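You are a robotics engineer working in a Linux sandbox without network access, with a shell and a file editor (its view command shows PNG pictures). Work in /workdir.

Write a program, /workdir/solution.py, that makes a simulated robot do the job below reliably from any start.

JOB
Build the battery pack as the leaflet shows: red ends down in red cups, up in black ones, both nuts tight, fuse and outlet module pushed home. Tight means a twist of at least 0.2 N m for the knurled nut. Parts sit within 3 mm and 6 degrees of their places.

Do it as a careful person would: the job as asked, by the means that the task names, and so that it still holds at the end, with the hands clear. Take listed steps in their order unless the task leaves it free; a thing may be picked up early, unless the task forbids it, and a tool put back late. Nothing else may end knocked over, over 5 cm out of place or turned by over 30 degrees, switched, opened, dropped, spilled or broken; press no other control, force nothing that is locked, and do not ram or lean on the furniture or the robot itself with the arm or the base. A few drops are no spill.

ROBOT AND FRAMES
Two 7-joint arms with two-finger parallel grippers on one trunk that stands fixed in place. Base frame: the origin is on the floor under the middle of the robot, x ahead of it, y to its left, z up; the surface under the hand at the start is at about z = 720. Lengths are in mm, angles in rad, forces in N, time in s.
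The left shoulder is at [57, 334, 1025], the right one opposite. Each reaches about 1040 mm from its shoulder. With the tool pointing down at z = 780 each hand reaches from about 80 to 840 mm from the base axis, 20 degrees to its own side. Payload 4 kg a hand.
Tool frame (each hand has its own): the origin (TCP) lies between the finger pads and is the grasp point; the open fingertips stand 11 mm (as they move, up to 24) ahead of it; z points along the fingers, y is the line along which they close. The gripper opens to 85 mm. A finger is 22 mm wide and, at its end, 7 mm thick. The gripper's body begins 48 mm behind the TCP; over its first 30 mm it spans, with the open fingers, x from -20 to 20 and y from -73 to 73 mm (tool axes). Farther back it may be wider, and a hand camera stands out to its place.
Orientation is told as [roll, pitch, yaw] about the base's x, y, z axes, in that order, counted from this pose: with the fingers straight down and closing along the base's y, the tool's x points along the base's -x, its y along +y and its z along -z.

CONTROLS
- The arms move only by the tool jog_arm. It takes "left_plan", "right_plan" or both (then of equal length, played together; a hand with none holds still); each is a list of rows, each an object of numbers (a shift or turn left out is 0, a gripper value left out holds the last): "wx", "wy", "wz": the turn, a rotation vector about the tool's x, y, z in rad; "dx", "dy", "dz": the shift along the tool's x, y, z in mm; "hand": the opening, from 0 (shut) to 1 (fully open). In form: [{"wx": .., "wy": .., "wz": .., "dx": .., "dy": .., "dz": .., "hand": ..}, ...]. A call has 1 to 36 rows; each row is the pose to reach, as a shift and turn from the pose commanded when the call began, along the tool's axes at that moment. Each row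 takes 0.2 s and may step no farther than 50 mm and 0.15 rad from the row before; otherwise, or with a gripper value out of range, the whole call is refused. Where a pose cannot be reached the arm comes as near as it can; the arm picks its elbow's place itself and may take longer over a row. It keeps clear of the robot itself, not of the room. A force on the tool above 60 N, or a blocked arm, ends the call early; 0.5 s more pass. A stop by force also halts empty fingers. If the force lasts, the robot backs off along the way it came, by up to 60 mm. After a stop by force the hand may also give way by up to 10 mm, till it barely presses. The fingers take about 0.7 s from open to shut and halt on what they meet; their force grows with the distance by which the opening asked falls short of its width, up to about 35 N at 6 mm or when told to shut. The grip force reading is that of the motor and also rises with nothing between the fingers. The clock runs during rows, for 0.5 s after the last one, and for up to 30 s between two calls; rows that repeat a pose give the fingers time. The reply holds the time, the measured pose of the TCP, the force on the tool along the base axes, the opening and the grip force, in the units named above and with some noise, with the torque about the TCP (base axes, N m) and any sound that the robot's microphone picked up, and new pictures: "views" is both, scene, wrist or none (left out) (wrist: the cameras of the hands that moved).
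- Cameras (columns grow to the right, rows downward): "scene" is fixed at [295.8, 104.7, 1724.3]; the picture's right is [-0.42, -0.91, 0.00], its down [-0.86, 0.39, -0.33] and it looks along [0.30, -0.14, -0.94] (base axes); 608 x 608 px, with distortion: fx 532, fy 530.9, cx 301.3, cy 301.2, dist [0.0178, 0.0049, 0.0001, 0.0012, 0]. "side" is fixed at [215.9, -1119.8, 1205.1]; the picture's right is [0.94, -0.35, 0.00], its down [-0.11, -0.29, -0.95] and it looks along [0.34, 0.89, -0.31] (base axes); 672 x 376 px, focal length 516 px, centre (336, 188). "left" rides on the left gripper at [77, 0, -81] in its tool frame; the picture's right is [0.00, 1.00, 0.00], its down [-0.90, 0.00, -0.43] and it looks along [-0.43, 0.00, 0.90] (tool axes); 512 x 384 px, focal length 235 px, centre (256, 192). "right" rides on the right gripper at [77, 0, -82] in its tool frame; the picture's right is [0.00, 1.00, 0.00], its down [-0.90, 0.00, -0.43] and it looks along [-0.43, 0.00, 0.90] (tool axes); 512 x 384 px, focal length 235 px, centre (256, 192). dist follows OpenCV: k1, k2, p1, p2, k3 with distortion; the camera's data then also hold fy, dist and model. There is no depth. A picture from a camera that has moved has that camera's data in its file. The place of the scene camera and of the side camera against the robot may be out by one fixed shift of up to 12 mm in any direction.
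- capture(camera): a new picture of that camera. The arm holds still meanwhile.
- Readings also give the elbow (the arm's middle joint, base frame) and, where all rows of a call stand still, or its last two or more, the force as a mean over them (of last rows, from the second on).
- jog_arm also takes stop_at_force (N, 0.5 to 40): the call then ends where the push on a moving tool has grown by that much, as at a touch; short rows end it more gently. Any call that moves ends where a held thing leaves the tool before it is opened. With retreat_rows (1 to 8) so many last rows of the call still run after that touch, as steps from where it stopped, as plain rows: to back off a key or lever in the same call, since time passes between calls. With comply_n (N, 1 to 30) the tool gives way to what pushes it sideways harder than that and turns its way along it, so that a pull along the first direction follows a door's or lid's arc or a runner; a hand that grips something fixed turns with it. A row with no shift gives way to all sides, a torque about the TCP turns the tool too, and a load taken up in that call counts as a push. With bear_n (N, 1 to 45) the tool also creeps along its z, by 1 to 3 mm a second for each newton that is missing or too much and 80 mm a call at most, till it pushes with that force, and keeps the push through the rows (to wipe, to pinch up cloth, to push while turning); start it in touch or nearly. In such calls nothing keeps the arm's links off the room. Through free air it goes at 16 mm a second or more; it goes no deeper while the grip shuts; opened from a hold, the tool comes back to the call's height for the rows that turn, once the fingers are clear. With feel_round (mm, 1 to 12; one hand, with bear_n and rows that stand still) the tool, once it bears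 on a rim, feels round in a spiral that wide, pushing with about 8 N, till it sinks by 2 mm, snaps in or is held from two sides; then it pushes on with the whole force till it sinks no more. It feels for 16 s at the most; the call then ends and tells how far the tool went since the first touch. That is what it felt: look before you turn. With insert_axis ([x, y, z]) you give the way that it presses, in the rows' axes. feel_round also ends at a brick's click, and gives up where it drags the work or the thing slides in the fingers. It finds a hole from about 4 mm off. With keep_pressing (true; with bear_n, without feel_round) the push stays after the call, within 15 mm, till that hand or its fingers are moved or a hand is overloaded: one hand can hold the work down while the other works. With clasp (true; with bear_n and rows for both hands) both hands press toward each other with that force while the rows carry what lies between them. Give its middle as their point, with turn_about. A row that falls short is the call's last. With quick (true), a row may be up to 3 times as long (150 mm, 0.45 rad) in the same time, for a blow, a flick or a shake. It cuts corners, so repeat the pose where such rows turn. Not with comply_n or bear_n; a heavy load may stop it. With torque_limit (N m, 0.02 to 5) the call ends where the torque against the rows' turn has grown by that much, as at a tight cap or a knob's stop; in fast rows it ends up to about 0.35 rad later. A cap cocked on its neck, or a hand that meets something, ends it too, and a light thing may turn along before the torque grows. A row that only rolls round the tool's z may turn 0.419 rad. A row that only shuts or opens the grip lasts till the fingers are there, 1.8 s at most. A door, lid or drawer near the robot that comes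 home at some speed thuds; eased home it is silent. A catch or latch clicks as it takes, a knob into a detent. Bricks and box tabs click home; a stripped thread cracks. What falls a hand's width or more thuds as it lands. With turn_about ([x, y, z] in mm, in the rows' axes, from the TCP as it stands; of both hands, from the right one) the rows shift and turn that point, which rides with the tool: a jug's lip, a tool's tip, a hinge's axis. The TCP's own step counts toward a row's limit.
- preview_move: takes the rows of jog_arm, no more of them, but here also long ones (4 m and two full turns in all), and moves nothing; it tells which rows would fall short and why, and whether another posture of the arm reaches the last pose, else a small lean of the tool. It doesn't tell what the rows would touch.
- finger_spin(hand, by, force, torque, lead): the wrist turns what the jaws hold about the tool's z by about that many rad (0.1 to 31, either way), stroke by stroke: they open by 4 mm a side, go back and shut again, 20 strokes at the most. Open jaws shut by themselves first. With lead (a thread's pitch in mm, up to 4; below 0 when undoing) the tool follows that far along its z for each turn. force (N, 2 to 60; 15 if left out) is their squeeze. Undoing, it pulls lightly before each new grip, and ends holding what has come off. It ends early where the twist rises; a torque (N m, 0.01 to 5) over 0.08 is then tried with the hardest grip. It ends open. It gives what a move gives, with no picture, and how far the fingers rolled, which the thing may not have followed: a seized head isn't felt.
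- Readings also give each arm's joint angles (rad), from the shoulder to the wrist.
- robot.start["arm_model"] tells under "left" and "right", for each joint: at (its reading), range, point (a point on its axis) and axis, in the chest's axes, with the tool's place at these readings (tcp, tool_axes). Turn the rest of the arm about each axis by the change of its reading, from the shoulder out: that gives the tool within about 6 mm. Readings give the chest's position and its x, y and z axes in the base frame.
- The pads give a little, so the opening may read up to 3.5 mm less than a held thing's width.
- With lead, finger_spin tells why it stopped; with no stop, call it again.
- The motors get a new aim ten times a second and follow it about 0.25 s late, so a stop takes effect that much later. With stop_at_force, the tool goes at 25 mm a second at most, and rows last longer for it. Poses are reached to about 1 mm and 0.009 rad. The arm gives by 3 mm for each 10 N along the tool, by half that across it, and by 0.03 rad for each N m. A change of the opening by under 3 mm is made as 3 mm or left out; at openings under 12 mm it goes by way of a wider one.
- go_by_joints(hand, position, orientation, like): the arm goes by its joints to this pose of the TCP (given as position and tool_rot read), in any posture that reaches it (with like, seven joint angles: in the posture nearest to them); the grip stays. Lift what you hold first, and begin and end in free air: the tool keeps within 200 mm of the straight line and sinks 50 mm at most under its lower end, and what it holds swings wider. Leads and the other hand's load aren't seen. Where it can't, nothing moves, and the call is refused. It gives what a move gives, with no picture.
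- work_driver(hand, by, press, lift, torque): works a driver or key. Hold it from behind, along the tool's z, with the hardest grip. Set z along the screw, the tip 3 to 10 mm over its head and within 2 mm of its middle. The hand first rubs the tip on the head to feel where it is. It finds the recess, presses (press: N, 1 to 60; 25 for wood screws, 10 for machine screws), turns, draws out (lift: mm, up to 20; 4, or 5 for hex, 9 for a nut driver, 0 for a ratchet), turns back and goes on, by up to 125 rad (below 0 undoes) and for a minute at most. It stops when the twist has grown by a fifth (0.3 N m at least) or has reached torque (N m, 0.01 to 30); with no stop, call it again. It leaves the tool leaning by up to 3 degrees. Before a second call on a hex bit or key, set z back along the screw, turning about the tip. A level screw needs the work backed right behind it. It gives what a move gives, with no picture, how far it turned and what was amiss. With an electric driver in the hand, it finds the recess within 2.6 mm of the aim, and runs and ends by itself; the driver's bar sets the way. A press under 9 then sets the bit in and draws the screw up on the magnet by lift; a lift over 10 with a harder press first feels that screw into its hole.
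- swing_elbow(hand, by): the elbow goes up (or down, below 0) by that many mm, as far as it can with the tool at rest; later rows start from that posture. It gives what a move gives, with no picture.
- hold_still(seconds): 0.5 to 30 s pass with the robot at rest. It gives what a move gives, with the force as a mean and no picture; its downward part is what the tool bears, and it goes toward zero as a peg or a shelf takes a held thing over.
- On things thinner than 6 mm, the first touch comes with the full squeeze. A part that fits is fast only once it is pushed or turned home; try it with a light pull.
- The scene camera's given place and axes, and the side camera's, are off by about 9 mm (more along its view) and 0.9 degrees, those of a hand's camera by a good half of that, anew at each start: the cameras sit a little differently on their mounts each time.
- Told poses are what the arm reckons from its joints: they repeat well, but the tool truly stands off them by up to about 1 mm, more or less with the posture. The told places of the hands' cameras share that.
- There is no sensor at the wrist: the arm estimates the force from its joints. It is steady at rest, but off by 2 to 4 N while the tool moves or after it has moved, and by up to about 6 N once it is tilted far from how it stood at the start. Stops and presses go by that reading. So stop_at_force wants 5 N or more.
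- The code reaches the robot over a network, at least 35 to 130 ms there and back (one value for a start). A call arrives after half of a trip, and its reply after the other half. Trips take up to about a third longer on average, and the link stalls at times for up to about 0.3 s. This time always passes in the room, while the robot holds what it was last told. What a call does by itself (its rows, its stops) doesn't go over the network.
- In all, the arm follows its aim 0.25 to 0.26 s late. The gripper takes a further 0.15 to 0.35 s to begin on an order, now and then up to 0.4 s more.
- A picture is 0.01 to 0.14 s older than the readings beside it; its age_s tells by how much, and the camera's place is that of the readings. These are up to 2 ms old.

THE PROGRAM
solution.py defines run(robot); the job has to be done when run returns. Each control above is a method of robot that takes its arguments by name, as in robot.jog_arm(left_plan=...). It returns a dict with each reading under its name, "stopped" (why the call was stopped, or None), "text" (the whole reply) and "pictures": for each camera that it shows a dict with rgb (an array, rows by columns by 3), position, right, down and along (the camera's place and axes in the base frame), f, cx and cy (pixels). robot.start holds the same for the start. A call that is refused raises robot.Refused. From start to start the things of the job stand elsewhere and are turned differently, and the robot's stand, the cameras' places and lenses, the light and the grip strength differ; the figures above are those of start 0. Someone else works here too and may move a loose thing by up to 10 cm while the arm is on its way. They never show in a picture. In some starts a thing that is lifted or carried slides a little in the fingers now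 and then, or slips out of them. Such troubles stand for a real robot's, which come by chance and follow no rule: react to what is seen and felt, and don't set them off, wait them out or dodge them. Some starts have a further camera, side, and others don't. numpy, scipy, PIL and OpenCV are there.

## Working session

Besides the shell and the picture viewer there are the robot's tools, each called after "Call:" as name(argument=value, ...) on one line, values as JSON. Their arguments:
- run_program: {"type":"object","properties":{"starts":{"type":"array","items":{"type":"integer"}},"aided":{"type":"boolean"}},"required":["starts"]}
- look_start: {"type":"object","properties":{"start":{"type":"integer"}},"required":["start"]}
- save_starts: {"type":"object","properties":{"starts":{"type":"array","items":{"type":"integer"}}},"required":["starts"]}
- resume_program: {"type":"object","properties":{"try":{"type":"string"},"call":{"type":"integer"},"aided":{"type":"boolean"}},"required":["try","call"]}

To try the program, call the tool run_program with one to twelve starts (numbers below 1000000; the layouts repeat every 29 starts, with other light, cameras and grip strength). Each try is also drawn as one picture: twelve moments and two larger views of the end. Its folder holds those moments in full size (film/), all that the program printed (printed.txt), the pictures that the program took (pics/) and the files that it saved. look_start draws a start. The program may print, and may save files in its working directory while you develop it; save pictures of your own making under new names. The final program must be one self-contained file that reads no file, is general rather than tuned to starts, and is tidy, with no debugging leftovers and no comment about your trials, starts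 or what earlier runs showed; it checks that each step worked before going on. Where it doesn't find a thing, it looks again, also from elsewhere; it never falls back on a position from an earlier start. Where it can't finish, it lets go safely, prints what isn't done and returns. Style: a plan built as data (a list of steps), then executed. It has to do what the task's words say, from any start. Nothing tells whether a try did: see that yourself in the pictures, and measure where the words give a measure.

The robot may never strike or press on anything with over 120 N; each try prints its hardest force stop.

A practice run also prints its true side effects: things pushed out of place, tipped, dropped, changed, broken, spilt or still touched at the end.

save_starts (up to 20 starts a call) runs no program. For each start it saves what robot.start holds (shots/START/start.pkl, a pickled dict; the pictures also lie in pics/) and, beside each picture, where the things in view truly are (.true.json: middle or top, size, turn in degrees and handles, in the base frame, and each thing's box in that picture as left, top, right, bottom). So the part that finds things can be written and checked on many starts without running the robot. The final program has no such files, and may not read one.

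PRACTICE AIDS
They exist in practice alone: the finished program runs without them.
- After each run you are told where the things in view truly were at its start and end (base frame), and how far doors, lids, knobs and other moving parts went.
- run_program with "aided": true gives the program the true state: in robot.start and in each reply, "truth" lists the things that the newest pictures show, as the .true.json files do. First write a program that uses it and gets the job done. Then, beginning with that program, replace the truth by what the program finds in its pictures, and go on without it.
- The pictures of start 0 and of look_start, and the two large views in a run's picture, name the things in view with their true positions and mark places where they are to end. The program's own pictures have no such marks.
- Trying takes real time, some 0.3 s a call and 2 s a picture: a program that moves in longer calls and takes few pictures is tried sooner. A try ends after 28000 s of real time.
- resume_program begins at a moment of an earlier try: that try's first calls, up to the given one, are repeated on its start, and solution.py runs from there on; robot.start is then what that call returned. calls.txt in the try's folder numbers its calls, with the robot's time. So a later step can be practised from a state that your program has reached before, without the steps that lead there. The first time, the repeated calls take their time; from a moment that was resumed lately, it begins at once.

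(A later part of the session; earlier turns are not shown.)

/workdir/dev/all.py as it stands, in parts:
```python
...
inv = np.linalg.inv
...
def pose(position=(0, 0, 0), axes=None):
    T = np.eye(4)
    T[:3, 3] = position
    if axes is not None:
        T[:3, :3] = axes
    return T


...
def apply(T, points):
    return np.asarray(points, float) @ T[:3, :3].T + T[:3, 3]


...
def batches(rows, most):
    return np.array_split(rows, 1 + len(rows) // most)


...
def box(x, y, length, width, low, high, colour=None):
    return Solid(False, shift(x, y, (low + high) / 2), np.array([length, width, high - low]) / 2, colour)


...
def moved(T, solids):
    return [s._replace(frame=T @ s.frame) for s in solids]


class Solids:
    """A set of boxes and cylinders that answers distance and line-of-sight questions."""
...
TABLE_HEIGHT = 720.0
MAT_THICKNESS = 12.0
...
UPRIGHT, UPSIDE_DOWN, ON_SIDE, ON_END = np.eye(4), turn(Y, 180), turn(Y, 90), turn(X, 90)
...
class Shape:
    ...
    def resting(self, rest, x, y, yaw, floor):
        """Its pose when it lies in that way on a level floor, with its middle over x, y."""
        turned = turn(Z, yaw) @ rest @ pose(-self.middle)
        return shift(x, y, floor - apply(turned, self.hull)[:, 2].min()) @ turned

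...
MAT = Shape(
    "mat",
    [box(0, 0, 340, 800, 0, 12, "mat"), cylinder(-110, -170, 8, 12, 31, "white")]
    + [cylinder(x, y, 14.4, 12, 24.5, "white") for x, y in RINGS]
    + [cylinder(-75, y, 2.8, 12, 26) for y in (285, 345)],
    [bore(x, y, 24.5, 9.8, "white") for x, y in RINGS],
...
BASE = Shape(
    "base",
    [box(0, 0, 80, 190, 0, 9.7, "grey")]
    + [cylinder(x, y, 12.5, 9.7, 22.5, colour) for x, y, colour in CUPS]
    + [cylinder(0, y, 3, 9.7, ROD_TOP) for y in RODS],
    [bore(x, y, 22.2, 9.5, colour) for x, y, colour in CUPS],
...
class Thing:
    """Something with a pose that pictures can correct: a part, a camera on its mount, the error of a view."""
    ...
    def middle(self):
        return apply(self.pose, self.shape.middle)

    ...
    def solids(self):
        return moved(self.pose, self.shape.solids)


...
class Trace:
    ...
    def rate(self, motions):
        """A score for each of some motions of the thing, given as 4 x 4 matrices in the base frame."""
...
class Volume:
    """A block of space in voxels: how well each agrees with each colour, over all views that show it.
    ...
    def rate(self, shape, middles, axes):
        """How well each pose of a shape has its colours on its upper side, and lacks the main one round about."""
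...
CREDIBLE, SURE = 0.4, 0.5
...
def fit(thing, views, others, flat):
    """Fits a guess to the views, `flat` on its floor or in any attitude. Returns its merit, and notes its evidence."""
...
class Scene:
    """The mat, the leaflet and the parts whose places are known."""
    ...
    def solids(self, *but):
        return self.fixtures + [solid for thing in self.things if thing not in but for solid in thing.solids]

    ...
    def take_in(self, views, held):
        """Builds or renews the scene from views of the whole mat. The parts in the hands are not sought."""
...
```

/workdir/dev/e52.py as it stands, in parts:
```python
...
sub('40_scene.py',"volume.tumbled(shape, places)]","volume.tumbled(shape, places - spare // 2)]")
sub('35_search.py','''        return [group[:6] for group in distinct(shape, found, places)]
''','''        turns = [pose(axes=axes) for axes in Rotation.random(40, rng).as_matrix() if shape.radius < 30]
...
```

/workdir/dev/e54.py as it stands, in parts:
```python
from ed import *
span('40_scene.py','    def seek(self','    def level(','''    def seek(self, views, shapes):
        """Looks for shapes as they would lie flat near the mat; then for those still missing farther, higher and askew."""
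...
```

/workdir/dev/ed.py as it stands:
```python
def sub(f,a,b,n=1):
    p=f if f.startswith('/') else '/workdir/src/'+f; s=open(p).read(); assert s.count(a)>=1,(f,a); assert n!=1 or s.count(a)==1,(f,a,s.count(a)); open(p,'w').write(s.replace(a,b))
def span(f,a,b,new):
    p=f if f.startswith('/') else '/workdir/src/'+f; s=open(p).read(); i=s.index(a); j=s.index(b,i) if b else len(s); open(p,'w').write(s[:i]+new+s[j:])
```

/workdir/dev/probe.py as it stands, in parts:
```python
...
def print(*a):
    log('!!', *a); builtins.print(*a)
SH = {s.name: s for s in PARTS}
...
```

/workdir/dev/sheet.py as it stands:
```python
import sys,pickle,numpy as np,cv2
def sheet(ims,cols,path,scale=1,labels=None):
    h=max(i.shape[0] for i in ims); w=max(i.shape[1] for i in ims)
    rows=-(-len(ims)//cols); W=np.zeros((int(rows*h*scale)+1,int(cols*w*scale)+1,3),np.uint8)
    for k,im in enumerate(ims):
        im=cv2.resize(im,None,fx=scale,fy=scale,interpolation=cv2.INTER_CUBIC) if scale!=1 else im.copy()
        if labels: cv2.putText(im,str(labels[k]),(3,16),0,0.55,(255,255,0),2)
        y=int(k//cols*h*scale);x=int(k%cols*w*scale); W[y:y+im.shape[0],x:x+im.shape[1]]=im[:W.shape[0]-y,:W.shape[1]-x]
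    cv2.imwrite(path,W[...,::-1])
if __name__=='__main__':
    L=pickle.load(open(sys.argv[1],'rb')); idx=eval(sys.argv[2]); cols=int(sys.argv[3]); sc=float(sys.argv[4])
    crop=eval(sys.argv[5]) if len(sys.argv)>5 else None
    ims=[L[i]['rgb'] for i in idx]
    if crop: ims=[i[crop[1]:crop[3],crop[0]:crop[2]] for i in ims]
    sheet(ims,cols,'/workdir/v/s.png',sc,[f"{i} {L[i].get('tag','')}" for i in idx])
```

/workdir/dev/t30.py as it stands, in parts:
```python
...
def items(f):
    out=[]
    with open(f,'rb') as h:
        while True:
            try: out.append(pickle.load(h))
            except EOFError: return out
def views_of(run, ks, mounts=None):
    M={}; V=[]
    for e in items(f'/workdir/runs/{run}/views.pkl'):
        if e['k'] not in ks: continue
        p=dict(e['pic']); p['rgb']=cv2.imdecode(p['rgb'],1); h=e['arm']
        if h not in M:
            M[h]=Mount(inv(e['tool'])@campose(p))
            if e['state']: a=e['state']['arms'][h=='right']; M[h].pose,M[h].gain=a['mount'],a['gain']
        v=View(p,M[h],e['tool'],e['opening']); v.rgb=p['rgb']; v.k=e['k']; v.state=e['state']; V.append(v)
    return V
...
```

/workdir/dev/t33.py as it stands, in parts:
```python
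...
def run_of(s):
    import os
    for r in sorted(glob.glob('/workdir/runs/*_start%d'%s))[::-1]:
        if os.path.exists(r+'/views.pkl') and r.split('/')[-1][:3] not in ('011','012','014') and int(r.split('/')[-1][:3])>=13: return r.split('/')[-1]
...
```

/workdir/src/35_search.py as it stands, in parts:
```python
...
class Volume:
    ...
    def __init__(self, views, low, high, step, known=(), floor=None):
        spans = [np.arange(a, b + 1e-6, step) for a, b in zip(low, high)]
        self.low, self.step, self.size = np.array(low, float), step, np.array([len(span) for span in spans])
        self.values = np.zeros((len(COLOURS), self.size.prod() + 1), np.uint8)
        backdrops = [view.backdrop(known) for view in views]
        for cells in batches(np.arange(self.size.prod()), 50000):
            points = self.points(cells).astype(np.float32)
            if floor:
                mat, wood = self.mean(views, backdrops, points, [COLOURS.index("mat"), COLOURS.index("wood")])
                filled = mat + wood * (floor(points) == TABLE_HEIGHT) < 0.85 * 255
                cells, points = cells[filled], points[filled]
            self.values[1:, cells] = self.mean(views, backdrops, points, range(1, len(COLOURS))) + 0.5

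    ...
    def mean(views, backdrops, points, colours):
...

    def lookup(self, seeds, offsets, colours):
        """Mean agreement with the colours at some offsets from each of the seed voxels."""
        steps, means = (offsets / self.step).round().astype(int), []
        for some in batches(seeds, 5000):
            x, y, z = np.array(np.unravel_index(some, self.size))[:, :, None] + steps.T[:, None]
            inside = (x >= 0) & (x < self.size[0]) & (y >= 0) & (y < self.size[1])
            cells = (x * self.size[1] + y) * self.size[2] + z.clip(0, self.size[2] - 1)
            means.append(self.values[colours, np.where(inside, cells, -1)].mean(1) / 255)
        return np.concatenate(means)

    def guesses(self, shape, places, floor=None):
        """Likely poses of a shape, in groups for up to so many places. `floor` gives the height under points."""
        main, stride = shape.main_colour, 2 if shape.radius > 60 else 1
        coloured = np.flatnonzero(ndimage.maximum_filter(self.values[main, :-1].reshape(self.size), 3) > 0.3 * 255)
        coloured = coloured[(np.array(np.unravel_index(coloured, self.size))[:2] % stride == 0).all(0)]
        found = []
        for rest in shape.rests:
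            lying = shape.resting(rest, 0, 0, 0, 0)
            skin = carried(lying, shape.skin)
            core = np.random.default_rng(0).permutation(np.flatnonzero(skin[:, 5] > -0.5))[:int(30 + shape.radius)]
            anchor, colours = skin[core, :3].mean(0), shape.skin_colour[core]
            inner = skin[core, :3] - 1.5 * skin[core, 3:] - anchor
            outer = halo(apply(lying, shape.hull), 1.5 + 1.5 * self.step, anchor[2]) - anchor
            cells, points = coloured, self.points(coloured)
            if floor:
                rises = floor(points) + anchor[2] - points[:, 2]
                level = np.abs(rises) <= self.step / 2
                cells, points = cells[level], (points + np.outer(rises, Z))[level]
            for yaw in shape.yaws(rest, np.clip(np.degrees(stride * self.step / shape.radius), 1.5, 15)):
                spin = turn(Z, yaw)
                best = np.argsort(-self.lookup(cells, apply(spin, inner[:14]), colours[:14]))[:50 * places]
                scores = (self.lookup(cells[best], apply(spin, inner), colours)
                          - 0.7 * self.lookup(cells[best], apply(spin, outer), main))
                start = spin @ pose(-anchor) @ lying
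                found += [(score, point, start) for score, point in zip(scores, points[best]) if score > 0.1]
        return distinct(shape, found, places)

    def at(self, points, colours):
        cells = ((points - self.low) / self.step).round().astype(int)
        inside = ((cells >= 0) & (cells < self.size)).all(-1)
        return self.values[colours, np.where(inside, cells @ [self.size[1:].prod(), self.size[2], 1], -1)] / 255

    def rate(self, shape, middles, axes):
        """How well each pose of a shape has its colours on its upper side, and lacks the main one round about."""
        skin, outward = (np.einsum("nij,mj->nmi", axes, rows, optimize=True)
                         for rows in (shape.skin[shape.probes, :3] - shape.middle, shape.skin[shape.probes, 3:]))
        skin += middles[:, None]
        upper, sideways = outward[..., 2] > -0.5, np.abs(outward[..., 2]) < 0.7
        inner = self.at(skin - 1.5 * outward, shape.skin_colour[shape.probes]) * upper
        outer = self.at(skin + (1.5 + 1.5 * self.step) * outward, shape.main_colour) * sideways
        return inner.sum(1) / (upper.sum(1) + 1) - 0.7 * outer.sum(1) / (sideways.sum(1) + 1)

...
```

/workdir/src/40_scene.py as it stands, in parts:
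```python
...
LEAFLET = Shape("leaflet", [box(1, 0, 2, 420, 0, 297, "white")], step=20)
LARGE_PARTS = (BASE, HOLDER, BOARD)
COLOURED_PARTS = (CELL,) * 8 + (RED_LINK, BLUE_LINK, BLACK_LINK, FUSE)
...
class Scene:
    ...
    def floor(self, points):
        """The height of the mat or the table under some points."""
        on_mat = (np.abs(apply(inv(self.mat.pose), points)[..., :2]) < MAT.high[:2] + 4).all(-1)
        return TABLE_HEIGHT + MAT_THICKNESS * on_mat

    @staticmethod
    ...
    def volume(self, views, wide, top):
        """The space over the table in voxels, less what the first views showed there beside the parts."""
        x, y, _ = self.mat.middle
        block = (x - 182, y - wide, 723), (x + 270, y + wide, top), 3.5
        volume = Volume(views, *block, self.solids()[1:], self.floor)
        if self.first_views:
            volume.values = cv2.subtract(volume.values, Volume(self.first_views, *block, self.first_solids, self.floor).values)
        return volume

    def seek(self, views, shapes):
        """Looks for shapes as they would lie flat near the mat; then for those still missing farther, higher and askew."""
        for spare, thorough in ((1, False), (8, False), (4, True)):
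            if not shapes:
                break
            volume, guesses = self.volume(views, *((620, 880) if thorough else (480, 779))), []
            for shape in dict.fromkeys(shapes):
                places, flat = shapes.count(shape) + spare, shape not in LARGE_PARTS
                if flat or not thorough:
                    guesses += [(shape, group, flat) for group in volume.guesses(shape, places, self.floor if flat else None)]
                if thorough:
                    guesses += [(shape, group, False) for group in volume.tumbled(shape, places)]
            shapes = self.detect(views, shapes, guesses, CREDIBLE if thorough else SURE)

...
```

```bash
cd /workdir/dev; tail -5 /tmp/fake15/log.txt | cut -c1-200; grep -c . /tmp/fake15/log.txt; grep -E "^STEP|^!!" /tmp/fake15/log.txt | tail -8; cat > t45.py <<'E'
from t33 import *
import lib
V=views_of(run_of(int(sys.argv[1])),range(1,13)); S=Scene(); shape=SH[sys.argv[2]]
VOL=[]
_v=Scene.volume
def vv(*a):
    VOL[:]=[_v(*a)]; return VOL[0]
Scene.volume=vv
old=Scene.detect
def detect(self,views,shapes,guesses,enough):
    if shape in shapes:
        print('stage')
        for sh,g,flat in guesses:
            if sh is shape:
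                t=Thing(sh,g[0]); print('  ',t.middle.round(),t.pose[:3,2].round(1),len(g),'vol %.2f'%VOL[0].rate(sh,t.middle[None],t.pose[None,:3,:3])[0])
        t=Thing(shape,shape.resting(UPRIGHT,*eval(sys.argv[3]),0,732)); print('true vol %.2f'%VOL[0].rate(shape,t.middle[None],t.pose[None,:3,:3])[0], fit(t,V,Solids(S.solids()),True),t.middle)
    if enough<SURE: sys.exit()
    return old(self,views,shapes,guesses,enough)
Scene.detect=detect
S.take_in(V,[])
E
python t45.py 4 sleeve 497,128
```

```text
   #466 t324.9 jog_arm {'quick': True} L [759.4  67.6 947. ] r6 e[ 0. -0.  0.]/0.00 F[0 0 0] o85.0 q7 0.2 E[ 327  229 1317] R [ 741.8 -481.   947. ] r6 e[0. 0. 0.]/0.00 F[0 0 0] o85.0 q7 0.5 E[ 336 -3
   #467 t326.1 jog_arm {'quick': True} L [782.7  88.8 946.7] r3 e[-0.  0.  0.]/0.00 F[0 0 0] o85.0 q7 0.1 E[ 334  241 1311] R [ 762.7 -477.   946.6] r3 e[ 0.  0. -0.]/0.00 F[0 0 0] o85.0 q7 -0.1 E[ 34
   #471 t327.4 jog_arm {'quick': True} L [761.2 325.9 946.7] r4 e[-0.  0.  0.]/0.00 F[0 0 0] o85.0 q7 -0.7 E[ 344  303 1319] R [ 784.4 -238.9  946.6] r4 e[-0.  0. -0.]/0.00 F[0 0 0] o85.0 q7 0.5 E[ 34
   #475 t328.8 jog_arm {'quick': True} L [595.7 397.6 958.2] r4 e[-0. -0.  0.]/0.00 F[0 0 0] o85.0 q7 -0.6 E[ 328  346 1358] R [ 583.8 -161.3  955.9] r4 e[-0. -0.  0.]/0.00 F[0 0 0] o85.0 q7 0.3 E[ 32
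   #479 t330.5 jog_arm {'quick': True} L [582.3  11.4 956.8] r6 e[ 0. -0.  0.]/0.00 F[0 0 0] o85.0 q7 -0.0 E[ 296  186 1342] R [ 596.8 -549.   957.5] r6 e[ 0. -0.  0.]/0.00 F[0 0 0] o85.0 q7 -0.2 E[ 3
308
STEP cell 4, red end down t132 call 170
STEP cell 7, red end down t156 call 199
STEP cell 8, red end down t183 call 230
!! cell 8, red end down: no cell was found
!! cell 8, red end down: no cell was found
!! cell 8, red end down: no cell was found
!! cell 8, red end down: no cell was found
!! cell 8, red end down: no cell was found
stage
   [643. 112. 760.] [0. 0. 1.] 4 vol 0.53
   [ 529. -331.  740.] [0.4 0.9 0. ] 5 vol 0.46
   [ 527. -311.  740.] [ 0.2 -1.   0. ] 5 vol 0.39
true vol 0.24 0.733961060983815 [496.85 128.21 759.5 ]
stage
   [488. -41. 740.] [-0.  1.  0.] 3 vol 0.40
   [ 488. -153.  740.] [-0.  1.  0.] 5 vol 0.41
   [488. -55. 740.] [-0.  1.  0.] 3 vol 0.36
   [ 485. -206.  728.] [-0.  1.  0.] 4 vol 0.37
   [ 488. -171.  740.] [-0.  1.  0.] 5 vol 0.39
   [ 488. -115.  740.] [-0.  1.  0.] 3 vol 0.41
   [ 488. -139.  740.] [0.1 1.  0. ] 5 vol 0.35
   [ 490. -181.  740.] [-0. -1.  0.] 5 vol 0.27
   [ 485. -220.  728.] [-0.  1.  0.] 3 vol 0.34
true vol 0.24 0.733961060983815 [496.85 128.21 759.5 ]
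stage
   [488. -41. 740.] [-0.  1.  0.] 3 vol 0.40
   [ 488. -153.  740.] [-0.  1.  0.] 5 vol 0.41
   [488. -55. 740.] [-0.  1.  0.] 3 vol 0.36
   [ 485. -206.  728.] [-0.  1.  0.] 4 vol 0.37
   [ 488. -171.  740.] [-0.  1.  0.] 5 vol 0.39
   [484.  76. 854.] [ 0.  -0.6  0.8] 46 vol 0.59
   [ 484. -195.  737.] [-0.   0.8 -0.6] 43 vol 0.50
   [ 484. -175.  735.] [0.  0.9 0.5] 45 vol 0.49
   [484. -48. 735.] [0.  0.9 0.5] 43 vol 0.47
   [488. -15. 739.] [-0.  -1.  -0.1] 48 vol 0.47
true vol 0.38 0.733961060983815 [496.85 128.21 759.5 ]
```

```bash
cd /workdir/dev; grep -n -B3 -A12 "slipped" /tmp/fake15/log.txt | grep -v jog_arm | cut -c1-400; grep STOCK /tmp/fake15/log.txt | cut -c1-400 | head -3; sed -n 70,110p fake.py | grep -n drop | cut -c1-300
cat > e55.py <<'E'
from ed import *
sub('40_scene.py','''        volume = Volume(views, *block, self.solids()[1:], self.floor)
        if self.first_views:
            volume.values = cv2.subtract(volume.values, Volume(self.first_views, *block, self.first_solids, self.floor).values)
''','''        room = moved(self.mat.pose, [BEFORE_TABLE])
        volume = Volume(views, *block, self.solids()[1:] + room, self.floor)
        if self.first_views:
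            first = Volume(self.first_views, *block, self.first_solids + room, self.floor)
            volume.values = cv2.subtract(volume.values, first.values)
''')
sub('40_scene.py','LARGE_PARTS = (BASE','BEFORE_TABLE = box(-424, 0, 500, 1800, -2, 0)\nLARGE_PARTS = (BASE')
E
python e55.py; python t45.py 4 sleeve 497,128
```

```text
58- MOVE seat left cost 0.1 [735.5 -50.8 811.9] z [ 0.19 -0.2  -0.96] y [-0.71 -0.71  0.  ] None 0.0s
60-      > left the tool {} 
61:!! cell 5, red end up: the part slipped out of the fingers
STOCK missing [] hold[550  90 752] boar[ 670 -300  752] blue[ 626 -150  737] red [ 789 -267  737] fuse[ 532 -200  740]/90 blac[ 769 -341  737] cell[810 154 764] cell[727 160 764] cell[734 335 764] cell[640 303 764] cell[822  73 764] cell[659 110 764] cell[656 393 729]/90 cell[514 227 764] nut[ 535 -156  740] nut[ 515 -254  740] slee[627 252 760] slee[722 254 760] outl[ 540 -340  747]
STOCK missing ['cell'] hold[550  90 752] boar[ 670 -300  752] blue[ 626 -150  737] red [ 789 -267  737] fuse[ 532 -201  740]/90 blac[ 769 -340  737] cell[640 303 764] cell[822  73 764] cell[659 110 764] cell[656 393 729]/90 cell[514 227 764] nut[ 535 -156  740] nut[ 515 -254  740] slee[627 252 760] slee[722 254 760] outl[ 540 -340  747]
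STOCK missing ['cell'] hold[550  90 752] boar[ 670 -300  752] blue[ 626 -150  737] red [ 789 -267  737] fuse[ 532 -201  740]/90 blac[ 769 -340  737] nut[ 535 -156  740] nut[ 515 -254  740] slee[627 252 760] slee[722 254 760] outl[ 541 -340  747]
9:                    if a.since==6 and 'drop%d'%s.picks in s.events:
10:                        t=a.load; a.load=None; a.opening=.5; t.pose=t.shape.resting(t.shape.rests[-1],640,s.mat[1,3]-70,33,732); stopped='left the tool'; builtins.print('FAKE: drop'); break
stage
   [643. 112. 760.] [0. 0. 1.] 4 vol 0.53
   [ 529. -331.  740.] [0.4 0.9 0. ] 5 vol 0.46
   [ 515. -328.  740.] [0.3 0.9 0. ] 5 vol 0.41
true vol 0.20 0.733961060983815 [496.85 128.21 759.5 ]
stage
   [793. 316. 728.] [1.  0.2 0. ] 4 vol 0.28
   [499. 113. 740.] [-0.  1.  0.] 5 vol 0.37
   [824. 288. 740.] [-0.  1.  0.] 5 vol 0.23
   [496. 148. 740.] [ 0.2 -1.   0. ] 5 vol 0.37
   [ 824. -248.  740.] [-0.  1.  0.] 3 vol 0.22
   [ 824. -262.  740.] [-0.  1.  0.] 3 vol 0.22
   [808. 317. 728.] [ 1.  -0.2  0. ] 4 vol 0.22
   [779. 316. 728.] [1.  0.1 0. ] 2 vol 0.19
   [ 824. -178.  740.] [-0.  1.  0.] 3 vol 0.25
true vol 0.20 0.733961060983815 [496.85 128.21 759.5 ]
```

```bash
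cd /workdir/dev; cat > e56.py <<'E'
from ed import *
sub('40_scene.py','''        room = moved(self.mat.pose, [BEFORE_TABLE])
        volume = Volume(views, *block, self.solids()[1:] + room, self.floor)
        if self.first_views:
            first = Volume(self.first_views, *block, self.first_solids + room, self.floor)
            volume.values = cv2.subtract(volume.values, first.values)
''','''        volume = Volume(views, *block, self.solids()[1:], self.floor)
        if self.first_views:
            volume.values = cv2.subtract(volume.values, Volume(self.first_views, *block, self.first_solids, self.floor).values)
''')
sub('40_scene.py','BEFORE_TABLE = box(-424, 0, 500, 1800, -2, 0)\n','')
span('35_search.py','    def lookup(','    def guesses(','''    def at(self, points, colours):
        """The agreement with some colours at some points, from 0 to 1."""
        cells = ((points - self.low) * np.float32(1 / self.step) + 0.5).astype(np.int32).clip(0, self.size - 1)
        return self.values[colours, cells @ [self.size[1:].prod(), self.size[2], 1]] / np.float32(255)

    def lookup(self, seeds, offsets, colours):
        """Mean agreement with the colours at some offsets from each of the seed points."""
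        return np.concatenate([self.at(some[:, None] + offsets, colours).mean(1) for some in batches(seeds, 5000)])

''')
span('35_search.py','    def at(self, points, colours):\n        cells = ((points - self.low) / self.step)','    def rate(','')
sub('35_search.py','self.size.prod() + 1), np.uint8)','self.size.prod()), np.uint8)')
sub('35_search.py','self.values[main, :-1].reshape','self.values[main].reshape')
sub('35_search.py','''            cells, points = coloured, self.points(coloured)
''','''            points = self.points(coloured)
''')
sub('35_search.py','''                level = np.abs(rises) <= self.step / 2
                cells, points = cells[level], (points + np.outer(rises, Z))[level]
''','''                points = (points + np.outer(rises, Z))[np.abs(rises) <= self.step / 2]
''')
sub('35_search.py','self.lookup(cells, apply','self.lookup(points, apply')
sub('35_search.py','self.lookup(cells[best]','self.lookup(points[best]',2)
E
python e56.py; python t45.py 4 sleeve 497,128;  python t45.py 5 sleeve 492,-91
```

```text
stage
   [643. 112. 760.] [0. 0. 1.] 4 vol 0.71
   [ 529. -331.  740.] [0.4 0.9 0. ] 5 vol 0.46
   [ 522. -311.  740.] [-0.4 -0.9  0. ] 5 vol 0.41
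true vol 0.36 0.733961060983815 [496.85 128.21 759.5 ]
stage
   [499. 109. 740.] [-0.  1.  0.] 5 vol 0.38
   [475. 127. 728.] [1.  0.1 0. ] 5 vol 0.36
   [793. 316. 728.] [1.  0.2 0. ] 3 vol 0.27
   [496. 126. 760.] [0. 0. 1.] 5 vol 0.35
   [496. 144. 740.] [ 0.1 -1.   0. ] 5 vol 0.37
   [483. -41. 728.] [-0. -1.  0.] 5 vol 0.36
   [483. -24. 728.] [-0. -1.  0.] 5 vol 0.38
   [ 483. -160.  728.] [-0. -1.  0.] 5 vol 0.34
   [ 483. -111.  728.] [-0. -1.  0.] 4 vol 0.35
true vol 0.36 0.733961060983815 [496.85 128.21 759.5 ]
stage
   [611. 233. 760.] [0. 0. 1.] 5 vol 0.57
   [ 604. -483.  740.] [-0.3  1.   0. ] 5 vol 0.46
   [607. 255. 740.] [ 0.3 -0.9  0. ] 4 vol 0.48
true vol 0.30 0.677726238602986 [491.66 -90.83 759.5 ]
stage
   [482. -43. 728.] [-0. -1.  0.] 5 vol 0.39
   [ 483. -109.  728.] [0.2 1.  0. ] 5 vol 0.31
   [782. 266. 728.] [1.  0.2 0. ] 4 vol 0.27
   [ 482. -155.  728.] [-0. -1.  0.] 5 vol 0.37
   [ 482. -134.  728.] [-0. -1.  0.] 5 vol 0.34
   [ 482. -176.  728.] [-0. -1.  0.] 5 vol 0.34
   [480. -35. 728.] [0.1 1.  0. ] 5 vol 0.26
   [ 482. -190.  728.] [-0. -1.  0.] 5 vol 0.34
   [492. -93. 760.] [0. 0. 1.] 5 vol 0.31
true vol 0.30 0.677726238602986 [491.66 -90.83 759.5 ]
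```

```bash
cd /workdir/dev; cat > e57.py <<'E'
from ed import *
sub('40_scene.py','''        """The height of the mat or the table under some points."""
        on_mat = (np.abs(apply(inv(self.mat.pose), points)[..., :2]) < MAT.high[:2] + 4).all(-1)
        return TABLE_HEIGHT + MAT_THICKNESS * on_mat
''','''        """The height of the mat or the table under some points. On the robot's side, both end together."""
        local = apply(inv(self.mat.pose), points)[..., :2]
        return TABLE_HEIGHT * (local[..., 0] > MAT.low[0] - 4) + MAT_THICKNESS * (np.abs(local) < MAT.high[:2] + 4).all(-1)
''')
sub('40_scene.py','((1, False), (8, False), (4, True))','((1, False), (10, False), (4, True))')
E
python e57.py; (python t33.py 1,2,4,5,6,7,10,11,12,13 > /tmp/a.txt 2>&1 &) ; python t33.py 17,21,44,46,47,48,49,50,51,59,60 | cut -c1-100; cut -c1-100 /tmp/a.txt
```

```text
17 cpu 26 [] [] base 0.64 blac 0.78 blue 0.87 boar 0.69 cell 0.65 fuse 0.72 hold 0.74 nut 0.75 outl 
21 cpu 28 [] [] base 0.67 blac 0.88 blue 0.86 boar 0.75 cell 0.62 fuse 0.65 hold 0.75 nut 0.75 outl 
44 cpu 28 [] [] base 0.66 blac 0.76 blue 0.90 boar 0.73 cell 0.62 fuse 0.64 hold 0.73 nut 0.80 outl 
46 cpu 27 [] [] base 0.63 blac 0.75 blue 0.67 boar 0.71 cell 0.67 fuse 0.69 hold 0.74 nut 0.72 outl 
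47 cpu 24 [] [] base 0.67 blac 0.79 blue 0.85 boar 0.75 cell 0.65 fuse 0.72 hold 0.73 nut 0.77 outl 
48 cpu 28 [] [] base 0.69 blac 0.83 blue 0.85 boar 0.74 cell 0.63 fuse 0.69 hold 0.74 nut 0.82 outl 
49 cpu 27 [] [] base 0.67 blac 0.78 blue 0.88 boar 0.78 cell 0.61 fuse 0.62 hold 0.71 nut 0.81 outl 
50 cpu 29 [] [] base 0.66 blac 0.83 blue 0.84 boar 0.75 cell 0.59 fuse 0.63 hold 0.71 nut 0.69 outl 
51 cpu 28 [] [] base 0.68 blac 0.82 blue 0.89 boar 0.76 cell 0.61 fuse 0.72 hold 0.74 nut 0.83 outl 
59 cpu 27 [] [] base 0.63 blac 0.65 blue 0.80 boar 0.68 cell 0.62 fuse 0.62 hold 0.74 nut 0.70 outl 
60 cpu 23 [] [] base 0.65 blac 0.85 blue 0.92 boar 0.75 cell 0.59 fuse 0.71 hold 0.66 nut 0.84 outl 
1 cpu 28 [] [] base 0.66 blac 0.80 blue 0.90 boar 0.75 cell 0.58 fuse 0.70 hold 0.71 nut 0.78 outl 0
2 cpu 24 [] [] base 0.64 blac 0.80 blue 0.90 boar 0.77 cell 0.62 fuse 0.66 hold 0.68 nut 0.81 outl 0
4 cpu 35 [] [] base 0.66 blac 0.82 blue 0.58 boar 0.75 cell 0.54(0.64,0.73) fuse 0.71 hold 0.72 nut 
5 cpu 33 [] [] base 0.65 blac 0.81 blue 0.88 boar 0.76 cell 0.61 fuse 0.63 hold 0.68 nut 0.76 outl 0
6 cpu 27 [] [] base 0.68 blac 0.89 blue 0.89 boar 0.80 cell 0.62 fuse 0.71 hold 0.72 nut 0.84 outl 0
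7 cpu 28 [] [] base 0.67 blac 0.79 blue 0.91 boar 0.74 cell 0.65 fuse 0.68 hold 0.73 nut 0.81 outl 0
10 cpu 28 [] [] base 0.63 blac 0.72 blue 0.88 boar 0.69 cell 0.58 fuse 0.60 hold 0.73 nut 0.84 outl 
11 cpu 29 [] [] base 0.68 blac 0.80 blue 0.89 boar 0.79 cell 0.67 fuse 0.68 hold 0.73 nut 0.87 outl 
12 cpu 26 [] [] base 0.67 blac 0.77 blue 0.87 boar 0.73 cell 0.57 fuse 0.62 hold 0.70 nut 0.75 outl 
13 cpu 26 [] [] base 0.65 blac 0.89 blue 0.87 boar 0.75 cell 0.56 fuse 0.61 hold 0.70 nut 0.83 outl 
```

```bash
cd /workdir/dev; grep -n -A14 "slipped" /tmp/fake15/log.txt | grep -o "v[0-9]* " | head -2; grep -B4 "slipped" /tmp/fake15/log.txt | cut -c1-120; python - <<'E'
from t30 import *
L=items('/tmp/fake15/views.pkl'); print([(e['k'],e['n']) for e in L[10:60]])
E
```

```text
   #58 t46.5 jog_arm  L [806.9 154.4 802.3] r1 e[-0.  0. -0.]/0.00 F[0 0 0] o16.4
 MOVE seat left cost 0.1 [735.5 -50.8 811.9] z [ 0.19 -0.2  -0.96] y [-0.71 -0.71  0.  ] None 0.0s
   #60 t49.1 jog_arm {'quick': True} L [771.2  51.8 893. ] r10 e[ 35.7 102.6  54.2]/15.06 F[0 0 0] o0.5 q7 0.2 E[ 334  2
      > left the tool {} 
!! cell 5, red end up: the part slipped out of the fingers
[(11, 24), (12, 25), (13, 28), (14, 33), (15, 35), (16, 39), (17, 42), (18, 47), (19, 49), (20, 53), (21, 56), (22, 64), (23, 65), (24, 69), (25, 70), (26, 73), (27, 74), (28, 77), (29, 78), (30, 81), (31, 82), (32, 85), (33, 86), (34, 89), (35, 90), (36, 93), (37, 94), (38, 98), (39, 99), (40, 102), (41, 103), (42, 106), (43, 107), (44, 110), (45, 111), (46, 114), (47, 119), (48, 121), (49, 125), (50, 128), (51, 133), (52, 135), (53, 139), (54, 142), (55, 151), (56, 152), (57, 155), (58, 164), (59, 166), (60, 170)]
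```

```bash
cd /workdir/dev; ln -sfn /tmp/fake15 /tmp/fk; sed -i "s#f'/workdir/runs/{run}/views.pkl'#(run if run[0]=='/' else '/workdir/runs/'+run)+'/views.pkl'#" t30.py; python t38.py /tmp/fake15 22 12 cell 2>&1 | cut -c1-150 | tail -22; python - <<'E'
from t30 import *
V=views_of('/tmp/fake15',range(22,28)); cv2.imwrite('/workdir/v/m.jpg',np.vstack([np.hstack([v.rgb for v in V[i:i+3]]) for i in (0,3)])[...,::-1])
E
```

```text
fit cell False [ 640. -110.  741.] [ 0.84  0.54 -0.01] -> [ 639.9 -110.3  740.8] [ 0.84  0.54 -0.01] 0.87 vol 0.73 all 0.85 8
fit cell False [ 640. -110.  741.] [ 0.84  0.54 -0.01] -> [ 639.9 -110.3  740.8] [ 0.84  0.54 -0.01] 0.88 vol 0.77 all 0.85 8
fit cell False [ 640. -110.  741.] [ 0.84  0.54 -0.01] -> [ 639.9 -110.3  740.7] [ 0.84  0.54 -0.01] 0.87 vol 0.75 all 0.84 8
fit cell False [ 640. -110.  741.] [ 0.84  0.54 -0.01] -> [ 639.9 -110.3  740.7] [ 0.84  0.54 -0.01] 0.87 vol 0.81 all 0.84 8
fit cell False [ 640. -110.  741.] [ 0.84  0.54 -0.01] -> [ 639.9 -110.3  740.8] [ 0.84  0.54 -0.01] 0.87 vol 0.74 all 0.84 8
fit cell False [ 640. -110.  741.] [ 0.84  0.54 -0.01] -> [ 639.9 -110.3  740.7] [ 0.84  0.54 -0.01] 0.87 vol 0.77 all 0.84 8
fit cell False [ 640. -110.  741.] [ 0.84  0.54 -0.  ] -> [ 639.9 -110.3  740.7] [ 0.84  0.54 -0.01] 0.87 vol 0.74 all 0.84 8
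fit cell False [ 640. -110.  741.] [ 0.84  0.54 -0.  ] -> [ 639.9 -110.3  740.7] [ 0.84  0.54 -0.01] 0.87 vol 0.73 all 0.84 8
fit cell False [ 640. -110.  741.] [ 0.84  0.54 -0.  ] -> [ 639.9 -110.3  740.7] [ 0.84  0.54 -0.01] 0.87 vol 0.73 all 0.84 8
fit cell False [ 640. -110.  741.] [ 0.84  0.54 -0.  ] -> [ 639.9 -110.3  740.7] [ 0.84  0.54 -0.01] 0.87 vol 0.81 all 0.84 8
fit cell False [ 639. -112.  746.] [ 0.76  0.57 -0.3 ] -> [ 639.9 -110.3  740.7] [ 0.84  0.54 -0.01] 0.87 vol 0.75 all 0.85 8
fit cell False [ 639. -112.  746.] [ 0.76  0.57 -0.3 ] -> [ 639.9 -110.3  740.7] [ 0.84  0.54 -0.01] 0.87 vol 0.77 all 0.85 8
fit cell False [ 639. -112.  746.] [ 0.76  0.57 -0.3 ] -> [ 639.9 -110.3  740.7] [ 0.84  0.54 -0.01] 0.87 vol 0.77 all 0.84 8
fit cell False [ 639. -112.  746.] [ 0.76  0.57 -0.3 ] -> [ 639.9 -110.3  740.7] [ 0.84  0.54 -0.01] 0.87 vol 0.79 all 0.84 8
fit cell False [ 640. -110.  741.] [ 0.84  0.54 -0.01] -> [ 639.9 -110.3  740.7] [ 0.84  0.54 -0.01] 0.87 vol 0.75 all 0.84 8
fit cell False [ 640. -110.  741.] [ 0.84  0.54 -0.01] -> [ 639.9 -110.3  740.7] [ 0.84  0.54 -0.01] 0.87 vol 0.77 all 0.85 8
fit cell False [ 640. -110.  741.] [0.84 0.54 0.  ] -> [ 639.9 -110.3  740.7] [ 0.84  0.54 -0.01] 0.87 vol 0.80 all 0.84 8
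fit cell False [ 640. -110.  741.] [0.84 0.54 0.  ] -> [ 639.9 -110.3  740.7] [ 0.84  0.54 -0.01] 0.87 vol 0.80 all 0.84 8
fit cell False [ 640. -110.  741.] [0.84 0.54 0.  ] -> [ 639.9 -110.3  740.7] [ 0.84  0.54 -0.01] 0.87 vol 0.80 all 0.84 8
fit cell False [ 640. -110.  741.] [ 0.84  0.54 -0.01] -> [ 639.9 -110.3  740.8] [ 0.84  0.54 -0.01] 0.88 vol 0.77 all 0.85 8
   detect 12.0s
cpu 36 ['cell'] [('holder', array([550.,  90., 752.]), array([0., 0., 1.])), ('board', array([ 670., -300.,  752.]), array([ 0., -0.,  1.])), ('blue l
```

View /workdir/v/m.jpg

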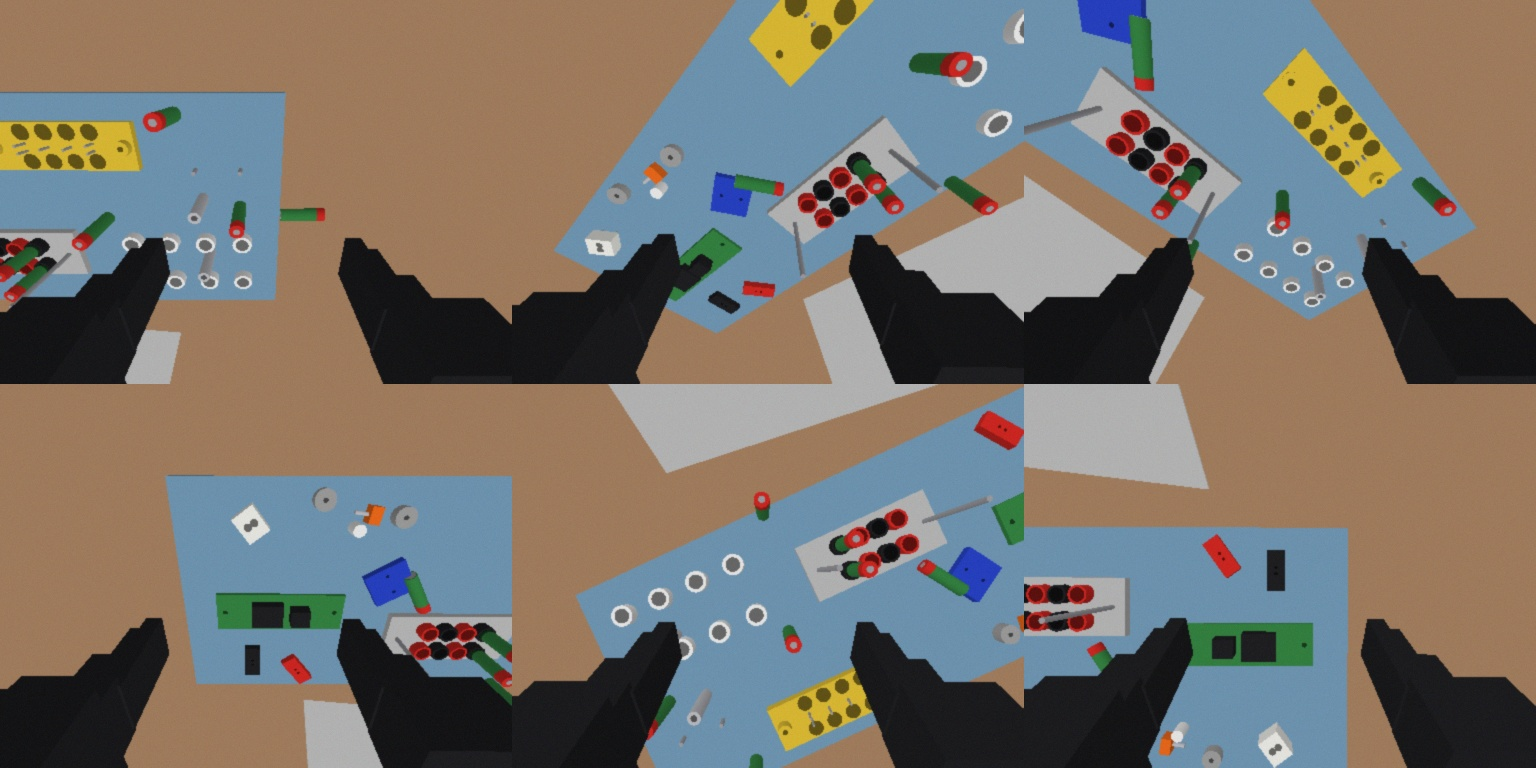

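```bash
cd /workdir/dev; python build.py x8.py
```

```text
(no output)
```

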